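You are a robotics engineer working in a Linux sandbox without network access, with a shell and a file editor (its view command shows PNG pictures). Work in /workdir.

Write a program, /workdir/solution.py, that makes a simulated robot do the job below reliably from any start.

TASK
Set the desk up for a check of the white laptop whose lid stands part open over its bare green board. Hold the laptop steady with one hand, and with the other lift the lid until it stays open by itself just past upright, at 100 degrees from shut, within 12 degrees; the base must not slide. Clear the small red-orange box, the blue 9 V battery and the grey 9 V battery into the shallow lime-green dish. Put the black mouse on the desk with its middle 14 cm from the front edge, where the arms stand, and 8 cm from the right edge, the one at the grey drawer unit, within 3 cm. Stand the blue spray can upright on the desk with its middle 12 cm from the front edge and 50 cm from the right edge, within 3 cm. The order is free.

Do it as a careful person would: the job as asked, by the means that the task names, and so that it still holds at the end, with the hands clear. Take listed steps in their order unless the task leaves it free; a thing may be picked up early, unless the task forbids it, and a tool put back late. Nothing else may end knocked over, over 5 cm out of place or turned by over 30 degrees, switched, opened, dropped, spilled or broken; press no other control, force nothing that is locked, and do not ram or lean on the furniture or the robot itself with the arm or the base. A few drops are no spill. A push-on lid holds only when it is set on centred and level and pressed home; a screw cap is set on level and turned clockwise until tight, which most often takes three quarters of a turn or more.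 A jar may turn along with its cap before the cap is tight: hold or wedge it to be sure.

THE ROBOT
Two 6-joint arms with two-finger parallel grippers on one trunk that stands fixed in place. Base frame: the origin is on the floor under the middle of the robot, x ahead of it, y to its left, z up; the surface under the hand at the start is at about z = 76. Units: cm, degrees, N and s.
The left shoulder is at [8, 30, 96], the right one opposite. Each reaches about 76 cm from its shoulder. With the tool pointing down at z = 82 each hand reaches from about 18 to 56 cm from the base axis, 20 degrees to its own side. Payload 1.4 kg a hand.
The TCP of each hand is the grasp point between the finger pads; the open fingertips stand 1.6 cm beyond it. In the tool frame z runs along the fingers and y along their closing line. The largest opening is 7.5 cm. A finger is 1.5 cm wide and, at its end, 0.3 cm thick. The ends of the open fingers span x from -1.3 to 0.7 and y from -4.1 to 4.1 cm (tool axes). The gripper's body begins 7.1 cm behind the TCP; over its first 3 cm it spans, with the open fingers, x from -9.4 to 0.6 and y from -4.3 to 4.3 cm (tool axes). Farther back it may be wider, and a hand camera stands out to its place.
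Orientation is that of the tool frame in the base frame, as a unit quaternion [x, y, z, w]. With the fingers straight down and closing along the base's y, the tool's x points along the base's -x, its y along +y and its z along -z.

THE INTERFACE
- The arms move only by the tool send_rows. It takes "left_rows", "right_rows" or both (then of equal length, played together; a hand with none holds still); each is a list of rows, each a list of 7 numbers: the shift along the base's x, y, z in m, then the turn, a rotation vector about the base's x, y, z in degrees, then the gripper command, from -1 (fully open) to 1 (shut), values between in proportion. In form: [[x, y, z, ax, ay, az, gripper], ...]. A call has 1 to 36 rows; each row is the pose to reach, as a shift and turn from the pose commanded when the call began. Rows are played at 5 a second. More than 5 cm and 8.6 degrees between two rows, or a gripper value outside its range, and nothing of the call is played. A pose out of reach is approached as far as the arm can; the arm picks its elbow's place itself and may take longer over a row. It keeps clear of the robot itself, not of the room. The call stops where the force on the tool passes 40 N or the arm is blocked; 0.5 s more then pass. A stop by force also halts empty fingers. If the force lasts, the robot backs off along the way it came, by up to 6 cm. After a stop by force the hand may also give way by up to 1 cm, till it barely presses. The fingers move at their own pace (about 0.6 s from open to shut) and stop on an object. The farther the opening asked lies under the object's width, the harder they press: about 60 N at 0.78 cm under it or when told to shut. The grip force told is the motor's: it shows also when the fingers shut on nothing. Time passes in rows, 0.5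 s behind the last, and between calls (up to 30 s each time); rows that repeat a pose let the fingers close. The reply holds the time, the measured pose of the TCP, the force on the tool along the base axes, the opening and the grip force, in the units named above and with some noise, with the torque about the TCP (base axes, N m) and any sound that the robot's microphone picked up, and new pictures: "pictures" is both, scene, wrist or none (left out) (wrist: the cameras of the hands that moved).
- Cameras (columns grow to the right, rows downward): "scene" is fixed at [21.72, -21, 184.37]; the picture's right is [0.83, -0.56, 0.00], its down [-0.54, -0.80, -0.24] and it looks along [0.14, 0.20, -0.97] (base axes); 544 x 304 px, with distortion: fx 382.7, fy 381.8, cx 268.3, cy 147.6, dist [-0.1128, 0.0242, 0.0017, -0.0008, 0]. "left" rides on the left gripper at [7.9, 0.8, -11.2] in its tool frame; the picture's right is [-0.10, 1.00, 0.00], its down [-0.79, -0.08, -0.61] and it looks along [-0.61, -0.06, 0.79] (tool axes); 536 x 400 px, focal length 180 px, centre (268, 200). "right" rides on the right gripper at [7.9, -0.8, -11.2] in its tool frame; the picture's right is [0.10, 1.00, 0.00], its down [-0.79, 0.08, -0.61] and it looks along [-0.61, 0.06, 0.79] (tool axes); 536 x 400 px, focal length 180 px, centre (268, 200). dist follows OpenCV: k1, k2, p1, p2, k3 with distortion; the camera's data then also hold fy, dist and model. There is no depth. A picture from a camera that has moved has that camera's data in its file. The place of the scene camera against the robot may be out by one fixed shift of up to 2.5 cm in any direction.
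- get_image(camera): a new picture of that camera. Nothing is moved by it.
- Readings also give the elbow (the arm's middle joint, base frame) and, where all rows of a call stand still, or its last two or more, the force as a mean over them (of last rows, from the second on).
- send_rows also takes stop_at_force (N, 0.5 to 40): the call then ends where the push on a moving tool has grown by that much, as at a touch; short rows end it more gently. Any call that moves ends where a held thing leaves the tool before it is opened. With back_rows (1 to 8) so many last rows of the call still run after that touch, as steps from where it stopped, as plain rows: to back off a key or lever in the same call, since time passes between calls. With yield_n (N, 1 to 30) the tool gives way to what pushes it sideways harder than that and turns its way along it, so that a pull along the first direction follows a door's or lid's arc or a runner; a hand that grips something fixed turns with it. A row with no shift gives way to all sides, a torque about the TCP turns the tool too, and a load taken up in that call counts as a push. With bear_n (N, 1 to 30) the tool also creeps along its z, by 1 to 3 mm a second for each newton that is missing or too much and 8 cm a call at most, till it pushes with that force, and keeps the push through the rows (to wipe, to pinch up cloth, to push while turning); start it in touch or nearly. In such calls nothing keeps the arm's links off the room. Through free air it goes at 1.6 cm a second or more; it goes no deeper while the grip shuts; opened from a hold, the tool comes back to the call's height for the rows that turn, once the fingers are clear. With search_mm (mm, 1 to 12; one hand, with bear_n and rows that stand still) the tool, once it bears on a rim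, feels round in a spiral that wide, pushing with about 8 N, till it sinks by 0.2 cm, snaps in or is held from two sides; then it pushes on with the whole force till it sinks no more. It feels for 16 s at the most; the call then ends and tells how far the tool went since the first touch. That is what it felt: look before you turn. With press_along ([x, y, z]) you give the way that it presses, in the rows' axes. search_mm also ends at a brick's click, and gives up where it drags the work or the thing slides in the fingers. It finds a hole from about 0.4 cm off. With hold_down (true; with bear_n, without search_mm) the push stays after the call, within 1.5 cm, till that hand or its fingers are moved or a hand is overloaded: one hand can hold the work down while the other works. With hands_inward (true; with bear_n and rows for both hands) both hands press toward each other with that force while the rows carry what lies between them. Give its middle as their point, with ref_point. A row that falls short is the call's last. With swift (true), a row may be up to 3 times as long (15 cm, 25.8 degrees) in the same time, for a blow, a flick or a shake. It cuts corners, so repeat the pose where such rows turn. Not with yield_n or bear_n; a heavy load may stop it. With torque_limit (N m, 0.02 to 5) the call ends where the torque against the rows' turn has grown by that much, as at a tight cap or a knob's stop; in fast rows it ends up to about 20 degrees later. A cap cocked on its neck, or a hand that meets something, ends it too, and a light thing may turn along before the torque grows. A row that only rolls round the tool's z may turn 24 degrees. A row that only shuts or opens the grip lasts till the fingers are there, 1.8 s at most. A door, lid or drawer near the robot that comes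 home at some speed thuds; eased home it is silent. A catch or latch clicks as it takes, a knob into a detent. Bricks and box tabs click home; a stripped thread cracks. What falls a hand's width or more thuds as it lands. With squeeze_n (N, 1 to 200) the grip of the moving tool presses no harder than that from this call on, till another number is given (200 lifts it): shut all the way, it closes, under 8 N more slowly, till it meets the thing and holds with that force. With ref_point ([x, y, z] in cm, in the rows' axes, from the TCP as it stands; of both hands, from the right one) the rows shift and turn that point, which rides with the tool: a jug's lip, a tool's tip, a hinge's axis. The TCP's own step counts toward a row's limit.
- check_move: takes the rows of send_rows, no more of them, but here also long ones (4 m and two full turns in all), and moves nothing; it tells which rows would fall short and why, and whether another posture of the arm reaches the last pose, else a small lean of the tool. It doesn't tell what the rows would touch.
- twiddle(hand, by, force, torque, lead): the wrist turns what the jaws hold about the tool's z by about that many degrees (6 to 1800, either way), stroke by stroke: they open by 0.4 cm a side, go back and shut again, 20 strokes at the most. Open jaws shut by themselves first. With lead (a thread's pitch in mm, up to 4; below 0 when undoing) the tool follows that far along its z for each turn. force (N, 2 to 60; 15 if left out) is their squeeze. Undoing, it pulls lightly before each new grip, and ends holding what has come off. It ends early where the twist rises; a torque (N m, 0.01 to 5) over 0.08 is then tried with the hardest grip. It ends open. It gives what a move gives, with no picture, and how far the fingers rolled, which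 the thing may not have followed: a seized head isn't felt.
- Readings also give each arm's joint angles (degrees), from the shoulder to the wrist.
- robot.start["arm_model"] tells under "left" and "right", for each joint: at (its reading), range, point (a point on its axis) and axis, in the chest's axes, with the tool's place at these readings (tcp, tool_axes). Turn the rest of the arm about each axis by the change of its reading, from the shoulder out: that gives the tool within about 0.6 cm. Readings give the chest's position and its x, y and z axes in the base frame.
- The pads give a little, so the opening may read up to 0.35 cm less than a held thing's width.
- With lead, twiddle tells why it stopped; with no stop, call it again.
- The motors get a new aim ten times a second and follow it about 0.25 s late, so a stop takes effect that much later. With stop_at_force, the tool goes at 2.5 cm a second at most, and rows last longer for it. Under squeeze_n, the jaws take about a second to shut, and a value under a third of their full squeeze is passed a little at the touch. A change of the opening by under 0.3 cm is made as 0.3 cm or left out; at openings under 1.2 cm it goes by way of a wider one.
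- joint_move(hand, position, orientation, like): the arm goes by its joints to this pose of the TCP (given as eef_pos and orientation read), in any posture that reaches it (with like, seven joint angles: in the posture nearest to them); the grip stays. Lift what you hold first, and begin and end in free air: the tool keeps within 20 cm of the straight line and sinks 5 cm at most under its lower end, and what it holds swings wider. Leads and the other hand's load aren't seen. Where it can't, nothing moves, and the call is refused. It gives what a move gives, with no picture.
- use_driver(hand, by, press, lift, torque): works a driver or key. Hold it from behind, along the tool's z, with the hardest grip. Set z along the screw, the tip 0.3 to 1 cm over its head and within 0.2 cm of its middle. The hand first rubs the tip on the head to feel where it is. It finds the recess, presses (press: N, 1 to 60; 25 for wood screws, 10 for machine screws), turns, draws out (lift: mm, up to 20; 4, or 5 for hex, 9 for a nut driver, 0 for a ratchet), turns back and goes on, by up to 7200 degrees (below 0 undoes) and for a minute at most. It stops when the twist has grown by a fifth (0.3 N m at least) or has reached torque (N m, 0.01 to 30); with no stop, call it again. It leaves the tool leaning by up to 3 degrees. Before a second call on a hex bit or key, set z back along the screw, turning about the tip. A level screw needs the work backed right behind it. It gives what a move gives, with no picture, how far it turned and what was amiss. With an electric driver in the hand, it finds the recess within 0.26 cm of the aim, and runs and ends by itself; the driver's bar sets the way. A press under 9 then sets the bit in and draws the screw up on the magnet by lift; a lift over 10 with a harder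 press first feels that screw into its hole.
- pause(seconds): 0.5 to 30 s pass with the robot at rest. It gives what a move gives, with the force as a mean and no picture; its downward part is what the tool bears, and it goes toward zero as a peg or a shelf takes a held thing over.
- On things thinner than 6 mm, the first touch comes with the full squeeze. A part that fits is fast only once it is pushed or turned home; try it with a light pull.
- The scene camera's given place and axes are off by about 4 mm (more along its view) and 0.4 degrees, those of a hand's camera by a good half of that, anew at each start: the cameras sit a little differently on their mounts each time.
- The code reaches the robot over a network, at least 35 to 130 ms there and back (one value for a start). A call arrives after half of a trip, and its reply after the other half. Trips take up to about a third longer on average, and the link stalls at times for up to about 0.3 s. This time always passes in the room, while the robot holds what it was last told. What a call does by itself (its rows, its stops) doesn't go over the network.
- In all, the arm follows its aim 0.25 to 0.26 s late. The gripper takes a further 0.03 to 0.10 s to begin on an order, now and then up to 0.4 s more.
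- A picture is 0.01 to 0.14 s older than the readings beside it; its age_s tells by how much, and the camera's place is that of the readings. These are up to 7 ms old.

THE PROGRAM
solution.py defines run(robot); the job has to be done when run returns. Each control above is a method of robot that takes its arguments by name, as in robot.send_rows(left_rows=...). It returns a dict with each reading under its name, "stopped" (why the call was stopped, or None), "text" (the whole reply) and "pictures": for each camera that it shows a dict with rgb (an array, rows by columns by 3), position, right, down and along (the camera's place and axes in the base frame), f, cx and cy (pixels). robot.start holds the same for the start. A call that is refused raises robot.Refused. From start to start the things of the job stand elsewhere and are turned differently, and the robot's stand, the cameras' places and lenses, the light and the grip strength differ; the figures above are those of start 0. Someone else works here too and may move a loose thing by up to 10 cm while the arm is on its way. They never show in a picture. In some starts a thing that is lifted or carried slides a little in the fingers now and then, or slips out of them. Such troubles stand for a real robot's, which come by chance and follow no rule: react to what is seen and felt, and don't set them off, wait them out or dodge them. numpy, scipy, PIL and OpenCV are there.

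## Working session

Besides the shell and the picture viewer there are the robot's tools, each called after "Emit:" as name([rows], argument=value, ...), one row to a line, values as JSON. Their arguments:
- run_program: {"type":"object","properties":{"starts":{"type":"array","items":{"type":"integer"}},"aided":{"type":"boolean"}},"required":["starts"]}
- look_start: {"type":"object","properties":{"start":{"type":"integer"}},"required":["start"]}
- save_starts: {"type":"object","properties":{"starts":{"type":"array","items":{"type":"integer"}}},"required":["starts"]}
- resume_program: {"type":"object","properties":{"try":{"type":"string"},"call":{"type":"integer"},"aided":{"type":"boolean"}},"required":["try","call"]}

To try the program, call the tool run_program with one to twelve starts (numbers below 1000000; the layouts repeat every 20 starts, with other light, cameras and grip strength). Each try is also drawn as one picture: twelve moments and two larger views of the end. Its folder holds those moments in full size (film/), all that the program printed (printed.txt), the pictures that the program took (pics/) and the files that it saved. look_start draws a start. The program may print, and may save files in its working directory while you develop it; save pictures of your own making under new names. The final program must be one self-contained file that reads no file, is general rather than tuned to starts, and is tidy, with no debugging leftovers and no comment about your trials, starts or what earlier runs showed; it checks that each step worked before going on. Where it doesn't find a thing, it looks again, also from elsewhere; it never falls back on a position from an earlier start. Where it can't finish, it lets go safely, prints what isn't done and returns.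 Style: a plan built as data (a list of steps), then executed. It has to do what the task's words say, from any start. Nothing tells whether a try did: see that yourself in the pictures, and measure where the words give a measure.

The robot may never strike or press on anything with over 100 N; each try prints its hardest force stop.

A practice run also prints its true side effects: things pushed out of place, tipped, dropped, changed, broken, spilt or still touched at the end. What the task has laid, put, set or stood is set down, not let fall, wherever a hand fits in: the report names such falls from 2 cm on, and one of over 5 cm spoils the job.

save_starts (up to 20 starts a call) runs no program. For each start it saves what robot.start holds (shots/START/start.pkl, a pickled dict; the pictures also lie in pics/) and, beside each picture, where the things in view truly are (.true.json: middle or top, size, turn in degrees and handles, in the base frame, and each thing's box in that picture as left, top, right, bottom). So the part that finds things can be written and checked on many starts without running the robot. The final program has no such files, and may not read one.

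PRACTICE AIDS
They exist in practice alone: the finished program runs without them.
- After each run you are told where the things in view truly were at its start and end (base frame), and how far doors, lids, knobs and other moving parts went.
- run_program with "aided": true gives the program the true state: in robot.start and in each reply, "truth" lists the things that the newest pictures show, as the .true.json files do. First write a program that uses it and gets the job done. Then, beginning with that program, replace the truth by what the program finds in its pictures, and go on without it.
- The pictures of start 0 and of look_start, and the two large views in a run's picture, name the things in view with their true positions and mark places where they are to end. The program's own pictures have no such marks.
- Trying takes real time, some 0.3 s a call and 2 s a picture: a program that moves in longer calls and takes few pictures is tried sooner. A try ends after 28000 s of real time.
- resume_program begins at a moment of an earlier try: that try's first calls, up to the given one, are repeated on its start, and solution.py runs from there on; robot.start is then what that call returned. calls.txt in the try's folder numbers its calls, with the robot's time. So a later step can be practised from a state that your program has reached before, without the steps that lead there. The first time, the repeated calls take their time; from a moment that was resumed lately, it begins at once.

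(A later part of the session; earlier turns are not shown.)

```bash
cd /workdir; cat dev/p4c*.py dev/p5*.py
```

```text
# ---------------------------------------------------------------- keeping track of the desk

class Eyes:
    """Knows where the desk, the things on it and the hands truly are."""

    def __init__(self, robot, arms):
        self.robot, self.arms = robot, arms
        self.desk, self.things, self.missing = None, {}, set(COLOURS)
        self.scene_shift = np.zeros(3)
        self.grain = np.zeros(DESK_MAP.shape[:2], np.float32)

    def picture(self, camera):
        return View(self.robot.get_image(camera=camera)["pictures"][camera])

    def prepared(self, view):
        """The view with the robot masked out and the colours judged."""
        loads = [solid for arm in self.arms if arm.held for solid in arm.load().solids()]
        view.hide(np.vstack([arm.balls() for arm in self.arms]), TRUNK + loads)
        view.judge_colours()
        return view

    def scene_view(self, picture=None):
        view = (picture or self.picture("scene")).moved(np.r_[self.scene_shift, 0, 0, 0], 0)
        grain, shown = self.prepared(view).grain(0.3)
        self.grain = np.where(shown, grain, self.grain)
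        return view

    def hand_view(self, arm, picture=None):
        """A view from the hand, which also tells how far the arm's readings are out."""
        position, axes = arm.frame()
        tilt = Rotation.from_matrix(axes @ arm.read_axes.T).as_rotvec(degrees=True)
        view = picture or self.picture(arm.side)
        view = view.moved(np.r_[position - arm.read_position, tilt], arm.read_position)
        change = align(view, self.grain, position, np.array([2, 2, 1, 5, 5, 5]))
        if change is not None:
            view = view.moved(change, position)
            arm.calibrate(position + change[:3], Rotation.from_rotvec(change[3:], degrees=True).as_matrix() @ axes)
        return self.prepared(view)

    def all_views(self):
        scene, hands = self.picture("scene"), [self.picture(arm.side) for arm in self.arms]
        if self.desk is None:
            # The scene camera is out by as much as both hands seem to be out alike.
            self.scene_view(scene)
            for arm, picture in zip(self.arms, hands):
                self.hand_view(arm, picture)
            self.scene_shift = np.mean([arm.read_position - arm.frame()[0] for arm in self.arms], 0) * [1, 1, 0]
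            self.grain[:] = 0
            for arm in self.arms:
                arm.calibrate(arm.frame()[0] + self.scene_shift, arm.frame()[1])
        views = [self.scene_view(scene)] + [self.hand_view(*pair) for pair in zip(self.arms, hands)]
        self.desk = self.desk or find_desk(views)
        return views

    def update(self, views, wanted):
        """Measures the wanted things anew and checks the others; returns those not found."""
        furniture = [zone.vertices() for zone in self.desk.furniture()]
        for view in views:
            view.plain = view.outline([self.desk.top().vertices()]) & ~view.outline(furniture, 1)
        missing = set()
        for name in COLOURS:
            known = self.things.get(name)
            if known is None and name not in wanted:
                continue
            finder = Finder(name, views, self.desk, self.others(name))
            thing = finder.track(known, name in wanted) if known else finder.search()
            if thing is None:
                missing.add(name)
                continue
            if name == CAN and thing is not known:
                thing = with_straw(thing, views, known)
            if name == LAPTOP and thing is not known:
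                thing.lid = lid_angle(thing, views)
            self.things[name] = thing
        return missing

    def glance(self, arm, wanted):
        """A close look from the hand, helped by the scene camera if something has moved."""
        views = [self.hand_view(arm)]
        missing = self.update(views, wanted)
        if missing:
            missing = self.update(views + [self.scene_view()], missing)
        for name in missing & set(wanted):
            raise Trouble(f"the {name} is no longer where it was")

    def others(self, name):
        return [thing for thing in self.things.values() if thing.name != name]

    def solids(self, without=None):
        return [solid for thing in self.others(without) for solid in thing.solids()] + self.desk.furniture()

    def ground(self, points):
        """How far points lie over the bare desk: inside its edges and outside the laptop."""
        margins = self.desk.measure(points).min(-1)
        if LAPTOP in self.things:
            base = self.things[LAPTOP].solids()[0]
            margins = np.minimum(margins, base.distance(points * [1, 1, 0] + [0, 0, base.centre[2]]))
        return margins


# ---------------------------------------------------------------- finding room for the arms

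MIN_SLACK = 4.0


def trace(waypoints, step, turn_step=5.5):
    """Poses along straight lines through the waypoints, without the first one."""
    poses = []
    for a, b in zip(waypoints, waypoints[1:]):
        count = int(np.ceil(max(np.linalg.norm((b - a)[:3]) / step,
                                np.abs((b - a)[3:]).sum() / turn_step, 1)))
        poses.append(a + (b - a) * np.arange(1, count + 1)[:, None] / count)
    return np.vstack(poses)


def unwound(arm, poses):
    """The same poses, with the yaw counted the way that the wrist can turn."""
    poses = np.array(poses, float)
    azimuth = arm.linkage.azimuth(poses[..., :3], tool_axes(poses))
    poses[..., 3] = azimuth + wrap(poses[..., 3] - azimuth)
    return poses


def scattered_poses(ends, count=500):
    """Poses straight above the two ends, and others strewn between and round them."""
    random = np.random.default_rng(0)
    mix = random.uniform(0, 1, (count, 2)).repeat(3, axis=1)
    spread = random.uniform(0.2, 1, (count, 1)) * [11, 11, 0, 40, 12, 0]
    poses = ends[0] + (ends[1] - ends[0]) * mix + random.normal(0, 1, (count, 6)) * spread
    poses = raised(poses, random.choice([0, 0, 0, 0.7, 1.4, 3, 6, 10, 14], count))
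    return np.vstack([raised(end, np.array([0.7, 1.4, 3, 6, 10])) for end in ends] + [poses])


def cheapest_way(nodes, climb_cost, passable):
    """The nodes that lead from the first to the second, trying only the steps that matter."""
    steps = nodes[:, None] - nodes
    lengths = np.linalg.norm(steps[..., :3], axis=-1) + np.abs(steps[..., 3:]).sum(-1) / 12
    climbs = np.maximum(nodes[:, 2] - nodes[:2, 2].max(), 0)
    costs = (2 + lengths ** 1.15) * (1 + climb_cost * np.maximum.outer(climbs, climbs))
    passed = set()
    for _ in range(1500):
        before = dijkstra(costs, indices=1, return_predecessors=True)[1]
        if before[0] < 0:
            break
        way = [0]
        while way[-1] != 1:
            way.append(before[way[-1]])
        for a, b in zip(way, way[1:]):
            if (a, b) not in passed and not passable(nodes[a], nodes[b]):
                costs[a, b] = costs[b, a] = np.inf
                break
            passed.add((a, b))
        else:
            return nodes[way[1:]]
    return None


class Room:
    """Tells how freely an arm moves among the given solids and beside the other arm."""

    def __init__(self, arm, other, solids):
        self.arm = arm
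        self.solids = solids
        self.other = other.balls()[2 * len(FINGER)::2]
        foot = cylinder(5.5, (-10, 5)).carried(arm.linkage.base, np.eye(3))
        self.robot = TRUNK + [foot]

    def slack(self, poses):
        return self.arm.linkage.slack(self.arm.joints(poses))

    def gaps(self, poses, balls):
        """The smallest distance to anything, for each pose; only the fingers may near the desk top."""
        hand = placed_balls(balls, poses[:, :3], tool_axes(poses))
        links = self.arm.linkage.balls(self.arm.joints(poses))
        coarse = np.concatenate([hand[:, ::4], links], 1)
        apart = (np.linalg.norm(coarse[:, :, None, :3] - self.other[:, :3], axis=-1)
                 - coarse[:, :, None, 3] - self.other[:, 3]).min((1, 2))
        bulk = hand[:, 2 * len(FINGER):]
        return np.minimum.reduce([gaps(hand, self.solids + self.robot), gaps(links, self.solids),
                                  apart - 2, (bulk[..., 2] - bulk[..., 3]).min(1) - DESK_Z])

    def route(self, goal, balls, wanted, ground=None):
        """Waypoints to the goal that keep the wanted distance from everything, or as much as can be.

        With a ground, which tells how far points lie inside it, the way stays low and over it.
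        """
        ends = unwound(self.arm, [self.arm.pose(), goal])
        end_gaps, least_slack = self.gaps(ends, balls), min(MIN_SLACK, *self.slack(ends)) - 1.5
        least_ground = ground and min(2.5, *ground(ends[:, :3])) - 0.3

        def free(poses, distance):
            from_ends = np.linalg.norm((poses[:, None] - ends) * [1, 1, 1, 0.1, 0.1, 0.1], axis=-1)
            needed = np.minimum(distance, (end_gaps - 0.2 + 0.15 * from_ends).min(1))
            fine = (self.gaps(poses, balls) >= needed) & (self.slack(poses) >= least_slack)
            return fine & (ground(poses[:, :3]) >= least_ground) if ground else fine

        if free(trace(ends, 1.5), wanted).all():
            return ends[1:]
        for distance in (wanted, 0.5 * wanted):
            nodes = scattered_poses(ends)
            nodes = np.vstack([ends, nodes[free(nodes, distance)][:250]])
            way = cheapest_way(nodes, 0.6 if ground else 0.02,
                               lambda a, b: free(trace([a, b], 1.5), distance).all())
            if way is not None:
                return way
        raise Trouble(f"there is no free way for the {self.arm.side} hand")


# ---------------------------------------------------------------- driving the arms

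class Drive:
    """Sends true tool poses to the robot as rows, and keeps the arms' readings."""

    def __init__(self, robot):
        self.robot = robot
        self.arms = {side: Arm(side, robot.start) for side in ("left", "right")}

    def other(self, arm):
        return self.arms["right" if arm.side == "left" else "left"]

    def send(self, arm, aims, **options):
        """Takes the joints' aims on from the first row, which is where they are now."""
        positions, axes = arm.linkage.tool(aims)
        turns = Rotation.from_matrix(axes[1:] @ axes[0].T).as_rotvec(degrees=True)
        grip = np.full(len(turns), np.clip(1 - 2 * arm.jaws / FULL_OPENING, -1, 1))
        rows = np.c_[(positions[1:] - positions[0]) / 100, turns, grip].tolist()
        try:
            reply = self.robot.send_rows(**{arm.side + "_rows": rows}, **options)
        except self.robot.Refused as refusal:
            raise Trouble(f"a move was refused: {refusal}") from refusal
        for each in self.arms.values():
            each.read(reply)
        if arm.held and not arm.holds():
            raise Trouble(f"the {arm.held.name} has slipped out of the fingers")
        return reply["stopped"]

    def follow(self, arm, waypoints, step):
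        """Moves through the waypoints; returns why it stopped short, or None."""
        poses = trace(unwound(arm, [arm.pose(), *waypoints]), step)
        poses = np.vstack([poses, poses[-1]])
        for part in np.array_split(poses, np.ceil(len(poses) / 36)):
            joints, drags = np.vstack([arm.joints(), arm.joints(part)]), [arm.drag]
            for change in np.diff(joints, axis=0):
                drags.append(np.clip(drags[-1] + 3 * change, -JOINT_DRAG, JOINT_DRAG))
            stopped = self.send(arm, joints + drags)
            arm.drag = np.clip(joints[-1] + drags[-1] - arm.joints()[0], -JOINT_DRAG, JOINT_DRAG)
            if stopped:
                return stopped
        return None

    def move(self, arm, waypoints, step=3.0, within=None):
        """Moves through free air, and makes up for the soft joints where it has to be exact."""
        for _ in range(4):
            stopped = self.follow(arm, waypoints, step)
            if stopped:
                raise Trouble(stopped)
            waypoints = waypoints[-1:]
            miss = np.linalg.norm((arm.pose() - waypoints[0])[:3] * [1, 1, 0.6])
            if miss < (within or 1.5):
                return
        if miss > 1.5:
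            raise Trouble(f"the {arm.side} hand stays {miss:.1f} cm short of its aim")

    def lower(self, arm, pose):
        """Goes slowly down to a pose; returns how far above it the hand stays."""
        for _ in range(2):
            stopped = self.follow(arm, [pose], 0.7)
            miss = arm.pose()[:3] - pose[:3]
            if stopped or miss[2] > 1.0 or np.linalg.norm(miss) < 0.3:
                break
        return miss[2]

    def set_jaws(self, arm, opening, rows=4, **options):
        arm.jaws = opening
        self.send(arm, arm.joints().repeat(rows + 1, axis=0), **options)

    @contextmanager
    def pressing(self, arm, point, force):
        """Keeps a point of the tool pressed straight down on what it touches."""
        joints, touch = arm.joints(), arm.read_position
        lead = arm.linkage.wind_up(joints, point, np.array([0, 0, -force]))
        if self.send(arm, joints + np.outer(np.r_[np.linspace(0, 1, 9), 1], lead)):
            raise Trouble("the press was stopped")
        pressed = arm.read_position
        try:
            if np.linalg.norm(pressed - touch) > 1.5:
                raise Trouble("the pressing hand finds no firm support")
            yield
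        finally:
            for share in (1, 0.75, 0.5, 0.25):
                if self.send(arm, joints + np.outer(share - np.linspace(0, 0.25, 3), lead)):
                    break
                if arm.read_position[2] > pressed[2] + 0.7:
                    break
```

```bash
cd /workdir; cat dev/p6*.py dev/p7*.py
```

```text
# ---------------------------------------------------------------- choosing grips and places

PITCHES = np.arange(-40, 51, 10.0)
SPINS = turn("Z", np.arange(0, 360, 15.0))
PINCH_POINT = np.array([-0.3, 0.0, 0.4])
FINGER_ROOM = (3.4, 2.2)
CARRY_HEIGHT, TRAVEL_Z = 3.5, 91.5


@dataclass
class Grip:
    """A tool pose round a thing, and the pose above it where the open fingers are clear of it."""
    arm: Arm
    pose: np.ndarray
    above: np.ndarray
    opening: float
    merit: float
    width: float = 0.0


def closing_ways(thing):
    """For each width at which a thing can be pinched squarely, the yaws of the tool that do it."""
    body = thing.solids()[0]
    if thing.name == CAN and thing.upright:
        return [(body.size[0], np.arange(0, 360, 15))]
    across = zip(body.axes.T, body.size)
    if thing.name == CAN:
        across = [(np.cross(body.axes[:, 2], [0, 0, 1]), body.size[0])]
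    return [(size, np.degrees(np.arctan2(axis[1], axis[0])) + [-90, 90])
            for axis, size in across if abs(axis[2]) < 0.5 and size < 5]


def grip_heights(thing):
    """How far above its floor a thing is pinched; a tall one higher up if room is short."""
    height = np.ptp(thing.heights())
    return [height - 1.3] if height > 6 else [2.7, 3.9] if height > 4.7 else [0]


def finger_depths(poses):
    """How far the fingers reach below the TCP."""
    return -(tool_axes(poses)[:, 2] @ FINGER[:, :3].T - FINGER[:, 3]).min(1)


def clear_above(poses, thing):
    """The poses raised till the fingers are above the thing."""
    return raised(poses, thing.hulls()[0][:, 2].max() + 0.9 + finger_depths(poses) - poses[:, 2])


def along_columns(poses, above, measure):
    """The least of a measure on each straight way between a pose and the one above it."""
    columns = np.linspace(poses, above, 4, axis=1)
    return measure(columns.reshape(-1, 6)).reshape(-1, 4).min(1)


def worth(values, least, enough):
    """More is better up to a point; less than the least is no good at all."""
    return np.where(values < least, -np.inf, np.minimum(values, enough))


def reach_merits(room, poses, above):
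    """Prefers poses well within reach, and the one that the hand already stands over."""
    change = poses - room.arm.pose()
    angles = np.abs(wrap(change[:, 3:])).sum(1)
    return (0.08 * worth(along_columns(poses, above, room.slack), MIN_SLACK, 20) - 0.004 * angles
            - 0.9 * ramp(np.hypot(*change.T[:2]) / 2 + angles / 20, 0.3, 1))


def room_merits(room, poses, above, opening):
    """Prefers poses that leave the open hand room on its way down and up."""
    return 2 * worth(along_columns(poses, above, lambda p: room.gaps(p, hand_balls(opening))), 0.3, 1.4)


def finger_merits(thing, poses, above, opening):
    """Prefers poses that leave room between the open hand and the thing itself."""
    def to_thing(column):
        return gaps(placed_balls(hand_balls(opening), column[:, :3], tool_axes(column)), thing.solids())
    return 1.5 * worth(along_columns(poses, above, to_thing), 0.5, 1.6)


def openings(width):
    return sorted({min(width + spare, FULL_OPENING) for spare in FINGER_ROOM})


def ranked_grips(room, thing):
    """All ways for the room's arm to take the thing, best first."""
    floor, heights, grips = thing.heights()[0], grip_heights(thing), []
    for width, yaws in closing_ways(thing):
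        poses = np.array([(*thing.middle[:2], floor + height, yaw, pitch, 0)
                          for height, yaw, pitch in product(heights, yaws, PITCHES)])
        merits = -0.6 * (poses[:, 2] - floor - heights[0]) - 0.03 * np.abs(poses[:, 4] - 5) - 0.3 * width
        poses[:, :2] -= (tool_axes(poses) @ PINCH_POINT)[:, :2]
        poses[:, 2] = np.maximum(poses[:, 2], floor + 0.3 + finger_depths(poses))
        above = clear_above(poses, thing)
        merits += reach_merits(room, poses, above)
        poses, above, merits = (part[merits > -np.inf] for part in (poses, above, merits))
        if len(poses):
            totals = np.array([merits + room_merits(room, poses, above, opening)
                               + finger_merits(thing, poses, above, opening) for opening in openings(width)])
            grips += [Grip(room.arm, poses[k], above[k], openings(width)[best], totals[best, k], width)
                      for k, best in enumerate(totals.argmax(0)) if totals[best, k] > -np.inf]
    return sorted(grips, key=lambda grip: -grip.merit)


def set_down_axes(thing):
    """The can is stood up; anything else is set down as it stood."""
    return np.eye(3) if thing.name == CAN else levelled(thing.axes)


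def best_release(room, held, width, rest, spots, merits):
    """The best way to set a held thing down, resting as given, on one of the spots; or None."""
    thing = resting(held.name, 0, 0, rest, 0)
    axes = thing.axes @ held.axes.T
    position = thing.position - axes @ held.position
    upon = tool_pose(position, axes)[None]
    over = clear_above(upon, thing)
    poses = (tool_pose(SPINS @ position, SPINS @ axes) + np.c_[spots, 0 * spots][:, None]).reshape(-1, 6)
    above = raised(poses, max(over[0, 2] - upon[0, 2], CARRY_HEIGHT))
    apart = gaps(placed_balls(held.balls(), poses[:, :3], tool_axes(poses)), room.solids + room.robot)
    merits = merits.repeat(len(SPINS)) + reach_merits(room, poses, above) + 2 * worth(apart, 0.5, 1.2)
    chosen = np.argsort(-merits)[:min(250, (merits > -np.inf).sum())]
    if not len(chosen):
        return None
    poses, above = poses[chosen], above[chosen]
    totals = np.array([merits[chosen] + room_merits(room, poses, above, opening)
                       + finger_merits(thing, upon, over, opening) for opening in openings(width)])
    best, k = np.unravel_index(totals.argmax(), totals.shape)
    if totals[best, k] == -np.inf:
        return None
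    return Grip(room.arm, poses[k], above[k], openings(width)[best], totals[best, k], width)


def overhead(room, pose):
    """The pose taken up to travel height, and drawn in as far as it needs to be."""
    inward = -heading(room.arm.linkage.azimuth(pose[:3], tool_axes(pose)))
    backs = np.arange(0, 17, 2.0)
    poses = raised(pose, max(TRAVEL_Z - pose[2], 0)) + np.outer(backs, np.r_[inward, 0, 0, 0])
    merits = (np.minimum(room.slack(poses), MIN_SLACK + 2) - 0.05 * backs
              + np.minimum(room.gaps(poses, hand_balls(FULL_OPENING)), 1.0))
    return poses[merits.argmax()]


# Points on the shut fingers, in the tool frame, and on the laptop's front rim, in its frame.
HOLDING_TIP, LIFTING_TIP = np.array([-0.2, 0, FINGERTIP]), np.array([-0.9, 0, 1.5])
HOLD_INSET, HOLD_HEIGHT, LIFT_RADIUS = 1.5, 1.4, 16.3


def holding_pose(room, laptop):
    """A pose whose shut fingers rest just inside the front rim of the base."""
    poses, merits = [], []
    for side, tilt in product((5, 8, 2), (28, 20, 36)):
        point = laptop.at([HOLD_INSET - BASE_DEPTH / 2, side, HOLD_HEIGHT])
        azimuth = room.arm.linkage.azimuth(point, FINGERS_DOWN)
        axes = turn("ZYZ", azimuth, -tilt, 90) @ FINGERS_DOWN
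        poses.append(tool_pose(point - axes @ HOLDING_TIP, axes))
        merits.append(-0.1 * abs(side - 5) - 0.04 * abs(tilt - 28))
    poses = np.array(poses)
    merits = (merits + 0.2 * worth(along_columns(poses, raised(poses, 4), room.slack), MIN_SLACK, 10)
              + room_merits(room, poses, raised(poses, 4), 0))
    if merits.max() == -np.inf:
        raise Trouble("there is no room to hold the laptop")
    return poses[merits.argmax()]


def lifting_arc(room, laptop, angle):
    """Poses that put the shut fingers under the lid's edge, raise it to the angle, and draw back."""
    angles = np.r_[laptop.lid, np.linspace(laptop.lid, angle, 12), angle]
    stand_off = np.r_[3.0, np.zeros(12), 5.0]
    arcs, merits = [], []
    for side, slant, pitch in product((-6, -9, -3), (25, 15, 35), (80, 70)):
        local = np.c_[np.full(14, -LIFT_RADIUS), np.full(14, side), -stand_off]
        points = laptop.at(HINGE + (turn("Y", angles) @ local[..., None])[..., 0])
        pose = np.array([0, 0, 0, laptop.yaw + slant, pitch, 0])
        arcs.append(pose + np.c_[points - tool_axes(pose) @ LIFTING_TIP, np.zeros((14, 3))])
        merits.append(0.2 * worth(room.slack(arcs[-1]).min(), MIN_SLACK, 10)
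                      + worth(room.gaps(arcs[-1], hand_balls(0)).min(), 0, 2)
                      - 0.1 * abs(side + 6) - 0.02 * abs(slant - 25) - 0.05 * (80 - pitch))
    if max(merits) == -np.inf:
        raise Trouble("there is no room to lift the lid")
    return arcs[np.argmax(merits)]


# ---------------------------------------------------------------- what the hands can do

# Where the left hand stands to look over the desk; the right hand stands opposite.
VANTAGES = np.array([(31, 35, 100, -58, 30, 0), (33, 22, 100, -25, 15, 0), (38, 19, 98, -85, 10, 0)], float)
MIRROR = {"left": np.ones(6), "right": np.array([1, -1, 1, -1, 1, -1])}
SQUEEZE, HOLD_FORCE = 30, 10
LOOKS = 6


def arrived(arm, pose):
    change = pose - arm.pose()
    return np.linalg.norm(change[:3]) < 1.2 and np.abs(wrap(change[3:])).sum() < 12


class Hands:
    """The robot's skills. Each one raises Trouble when its checks fail."""

    def __init__(self, robot):
        self.drive = Drive(robot)
        self.arms = list(self.drive.arms.values())
        self.eyes = Eyes(robot, self.arms)

    def room(self, arm, without=None):
        return Room(arm, self.drive.other(arm), self.eyes.solids(without))

    def travel(self, arm, goal, within=None):
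        """Moves round all that is known; slowly, and closer by, to a goal that has to be exact."""
        room = self.room(arm)
        if arm.held:
            balls = np.vstack([hand_balls(arm.opening), arm.held.balls()])
            route = room.route(goal, balls, 1.4, self.eyes.ground)
        else:
            route = room.route(goal, hand_balls(max(arm.jaws, arm.opening)), 1.2 if within else 2.5)
        self.drive.move(arm, route, 2.0 if within else 3.0, within)

    def withdraw(self, arm):
        """Takes an empty hand straight up from among the things."""
        pose = arm.pose()
        if pose[2] < TRAVEL_Z - 1.5:
            pose = raised(pose, min(TRAVEL_Z - pose[2], 4))
            self.drive.follow(arm, [pose, overhead(self.room(arm), pose)], 1.5)

    def park(self, arm, vantage=VANTAGES[0]):
        goal, pose = vantage * MIRROR[arm.side], arm.pose()
        if self.eyes.desk is None:
            self.drive.move(arm, [raised(pose, 5), np.r_[min(pose[0], 34), pose[1], 100, 0, 10, 0], goal])
        elif np.linalg.norm((goal - pose) * [1, 1, 1, 0.3, 0.3, 0.3]) > 4:
            self.withdraw(arm)
            self.travel(arm, goal)

    def survey(self):
        """Measures everything, from further vantages if something is not found."""
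        self.eyes.missing = set(COLOURS)
        for vantage in VANTAGES:
            for arm in self.arms:
                self.park(arm, vantage)
            self.eyes.missing &= self.eyes.update(self.eyes.all_views(), self.eyes.missing)
            if not self.eyes.missing:
                break
        for arm in self.arms:
            self.park(arm)

    def choose_grip(self, step, arms, count):
        """The best of the grips with which the step's thing can also be set down as asked."""
        thing, best, best_merit = self.eyes.things[step.name], None, -np.inf
        for arm in arms:
            room, tried = self.room(arm, step.name), 0
            for grip in ranked_grips(room, thing)[:30]:
                held = thing.seen_from(grip.pose[:3], tool_axes(grip.pose))
                release = best_release(room, held, grip.width, set_down_axes(thing), *step.spots(self.eyes))
                if release and grip.merit + release.merit > best_merit:
                    best, best_merit = grip, grip.merit + release.merit
                tried += release is not None
                if tried == count:
                    break
        if best is None:
            raise Trouble(f"there is no room to take the {step.name} and set it down")
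        return best

    def pick(self, step):
        """Takes the step's thing and lifts it; returns the arm that holds it."""
        grip = self.choose_grip(step, self.arms, 3)
        arm = grip.arm
        arm.jaws = grip.opening
        self.travel(arm, overhead(self.room(arm), grip.above))
        for _ in range(LOOKS):
            self.eyes.glance(arm, [step.name])
            grip = self.choose_grip(step, [arm], 2)
            arm.jaws, ready = grip.opening, arrived(arm, grip.above)
            self.travel(arm, grip.above, within=0.3 if ready else 0.6)
            if ready:
                break
        else:
            raise Trouble(f"the {step.name} does not stay in sight under the hand")
        if self.drive.lower(arm, grip.pose) > 0.8:
            raise Trouble(f"the fingers do not get down round the {step.name}")
        self.drive.set_jaws(arm, 0, rows=6, squeeze_n=SQUEEZE)
        if abs(arm.opening - grip.width) > 0.7:
            found = arm.opening
            self.drive.set_jaws(arm, grip.opening)
            raise Trouble(f"the fingers shut to {found:.1f} cm on the {step.name}, not {grip.width}")
        arm.take(self.eyes.things.pop(step.name))
        self.drive.move(arm, [raised(arm.pose(), CARRY_HEIGHT)], 1.0, within=0.6)
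        return arm

    def place(self, arm, find_spots, watched):
        """Carries the held thing low over the desk and sets it down on the best of the spots."""
        rest, early_touch = set_down_axes(arm.load()), None
        for look in range(LOOKS):
            if look:
                self.eyes.glance(arm, watched)
            spots, merits = find_spots(self.eyes)
            if early_touch is not None:
                merits = merits - 3 * ramp(np.hypot(*(spots - early_touch).T[:2]), 4, 0)
            release = best_release(self.room(arm), arm.held, arm.held_width, rest, spots, merits)
            if release is None:
                raise Trouble(f"there is no room to set the {arm.held.name} down")
            over = raised(release.pose, CARRY_HEIGHT)
            ready = look and arrived(arm, over)
            self.travel(arm, over, within=0.3 if ready else 0.6)
            if ready:
                if self.drive.lower(arm, raised(release.pose, -0.2)) < 1.0 or early_touch is not None:
                    return self.let_go(arm, release.opening, release.above)
                # Either something lies under it, or it has slid down in the fingers.
                early_touch = arm.load().middle
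                self.drive.move(arm, [over], 1.0)
        raise Trouble(f"the place for the {arm.held.name} does not stay in sight")

    def let_go(self, arm, opening, above):
        self.forget_load(arm)
        self.drive.set_jaws(arm, opening, rows=5)
        self.drive.follow(arm, [above], 0.8)

    def forget_load(self, arm):
        load, arm.held = arm.load(), None
        floor = DESK_Z + DISH_FLOOR * (DISH in self.eyes.things and in_dish(load.middle, self.eyes.things[DISH]))
        self.eyes.things[load.name] = resting(load.name, *load.middle[:2], levelled(load.axes), floor)

    def free(self, arm):
        """Sets down whatever the hand still holds, on the nearest free spot."""
        if arm.held and arm.holds():
            load, desk = arm.load(), self.eyes.desk
            spots = np.array([desk.point(*place) for place in product(range(4, 30, 3), range(5, 70, 3))])
            away = np.linalg.norm(spots - load.middle, axis=1)
            nearest = np.argsort(away)[:60]
            try:
                self.place(arm, lambda eyes: (spots[nearest], -0.2 * away[nearest]), [])
            except Trouble:
                if arm.holds():
                    pose = arm.pose()
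                    self.drive.follow(arm, [raised(pose, DESK_Z - arm.load().heights()[0])], 0.6)
                    self.let_go(arm, min(arm.opening + 2.2, FULL_OPENING), raised(pose, 2))
        if arm.held:
            self.forget_load(arm)

    def open_lid(self, angle):
        holder, lifter = self.arms
        for arm in self.arms:
            self.drive.set_jaws(arm, 0, rows=2, squeeze_n=20)
        laptop = self.eyes.things[LAPTOP]
        room = self.room(holder, LAPTOP)
        room.solids.append(laptop.solids()[1])
        pose = holding_pose(room, laptop)
        self.travel(holder, overhead(room, pose))
        self.eyes.glance(holder, [])
        self.travel(holder, raised(pose, 3), within=0.5)
        self.eyes.glance(holder, [])
        if np.linalg.norm(self.eyes.things[LAPTOP].middle - laptop.middle) > 1:
            raise Trouble("the laptop has been moved")
        self.drive.move(holder, [raised(pose, 1.5)], 0.8, within=0.3)
        if self.drive.lower(holder, raised(pose, -0.3)) > 1.5:
            raise Trouble("the hand does not get down on the laptop's base")
        with self.drive.pressing(holder, HOLDING_TIP, HOLD_FORCE):
            arc = lifting_arc(self.room(lifter, LAPTOP), laptop, angle)
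            clear = arc[0] - np.r_[8 * heading(arc[0, 3]), 0, 0, 0]
            self.travel(lifter, clear)
            try:
                self.drive.move(lifter, arc[:1], 1.5, within=0.4)
                self.drive.move(lifter, arc[1:-1], 0.7, within=1.0)
            finally:
                self.drive.follow(lifter, [lifter.pose() - np.r_[8 * heading(arc[0, 3]), 0, 0, 0]], 1.5)
        self.drive.follow(holder, [raised(holder.pose(), 3)], 0.8)
        self.park(lifter)


# ---------------------------------------------------------------- the plan

class Move:
    """A step that takes a thing and sets it down on one of its spots."""
    watched = []

    def do(self, hands):
        hands.place(hands.pick(self), self.spots, self.watched)


@dataclass
class IntoDish(Move):
    name: str
    watched = [DISH]

    def __str__(self):
        return f"put the {self.name} into the dish"

    def spots(self, eyes):
        local = np.array(list(product(np.linspace(-4.5, 4.5, 13), np.linspace(-2.4, 2.4, 5), [DISH_FLOOR])))
        return eyes.things[DISH].at(local), 0.45 * np.abs(local[:, 0])

    def done(self, eyes):
        return in_dish(eyes.things[self.name].middle, eyes.things[DISH], DISH_WALL)


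@dataclass
class OnDesk(Move):
    name: str
    from_front: float
    from_right: float

    def __str__(self):
        return f"stand the {self.name} {self.from_front} cm from the front and {self.from_right} cm from the right"

    def spots(self, eyes):
        offsets = np.array([reach * heading(angle) for reach in (0.7, 1.4) for angle in range(0, 360, 45)]
                           + [np.zeros(3)])
        return eyes.desk.point(self.from_front, self.from_right) + offsets, -2.5 * np.linalg.norm(offsets, axis=1)

    def done(self, eyes):
        thing = eyes.things[self.name]
        miss = eyes.desk.measure(thing.middle) - [self.from_front, self.from_right]
        return thing.upright and np.linalg.norm(miss) < 2.0


@dataclass
class LidOpen:
    name: str
    angle: float
    watched = []

    def __str__(self):
        return f"hold the {self.name} and lift its lid to {self.angle} degrees"

    def do(self, hands):
        if hands.eyes.things[self.name].lid > self.angle:
            raise Trouble("the lid stands too far back")
        hands.open_lid(self.angle)

    def done(self, eyes):
        return abs(eyes.things[self.name].lid - self.angle) <= 8


PLAN = [
    IntoDish(BOX),
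    IntoDish(BLUE_CELL),
    IntoDish(GREY_CELL),
    OnDesk(MOUSE, from_front=14, from_right=8),
    OnDesk(CAN, from_front=12, from_right=50),
    LidOpen(LAPTOP, angle=100),
]
ROUNDS, TRIES_IN_A_ROW = 3, 2


def in_sight(step, eyes):
    return eyes.missing.isdisjoint([step.name, *step.watched])


def attempt(skill, *arguments):
    try:
        skill(*arguments)
    except Trouble as trouble:
        print("Trouble:", trouble)


def run(robot):
    hands = Hands(robot)
    eyes = hands.eyes
    attempt(hands.survey)
    for _, step, _ in product(range(ROUNDS), PLAN, range(TRIES_IN_A_ROW)):
        if in_sight(step, eyes) and not step.done(eyes):
            print("Step:", step)
            attempt(step.do, hands)
            for arm in hands.arms:
                attempt(hands.free, arm)
            attempt(hands.survey)
    for step in PLAN:
        print("Done:" if in_sight(step, eyes) and step.done(eyes) else "NOT done:", step)
```

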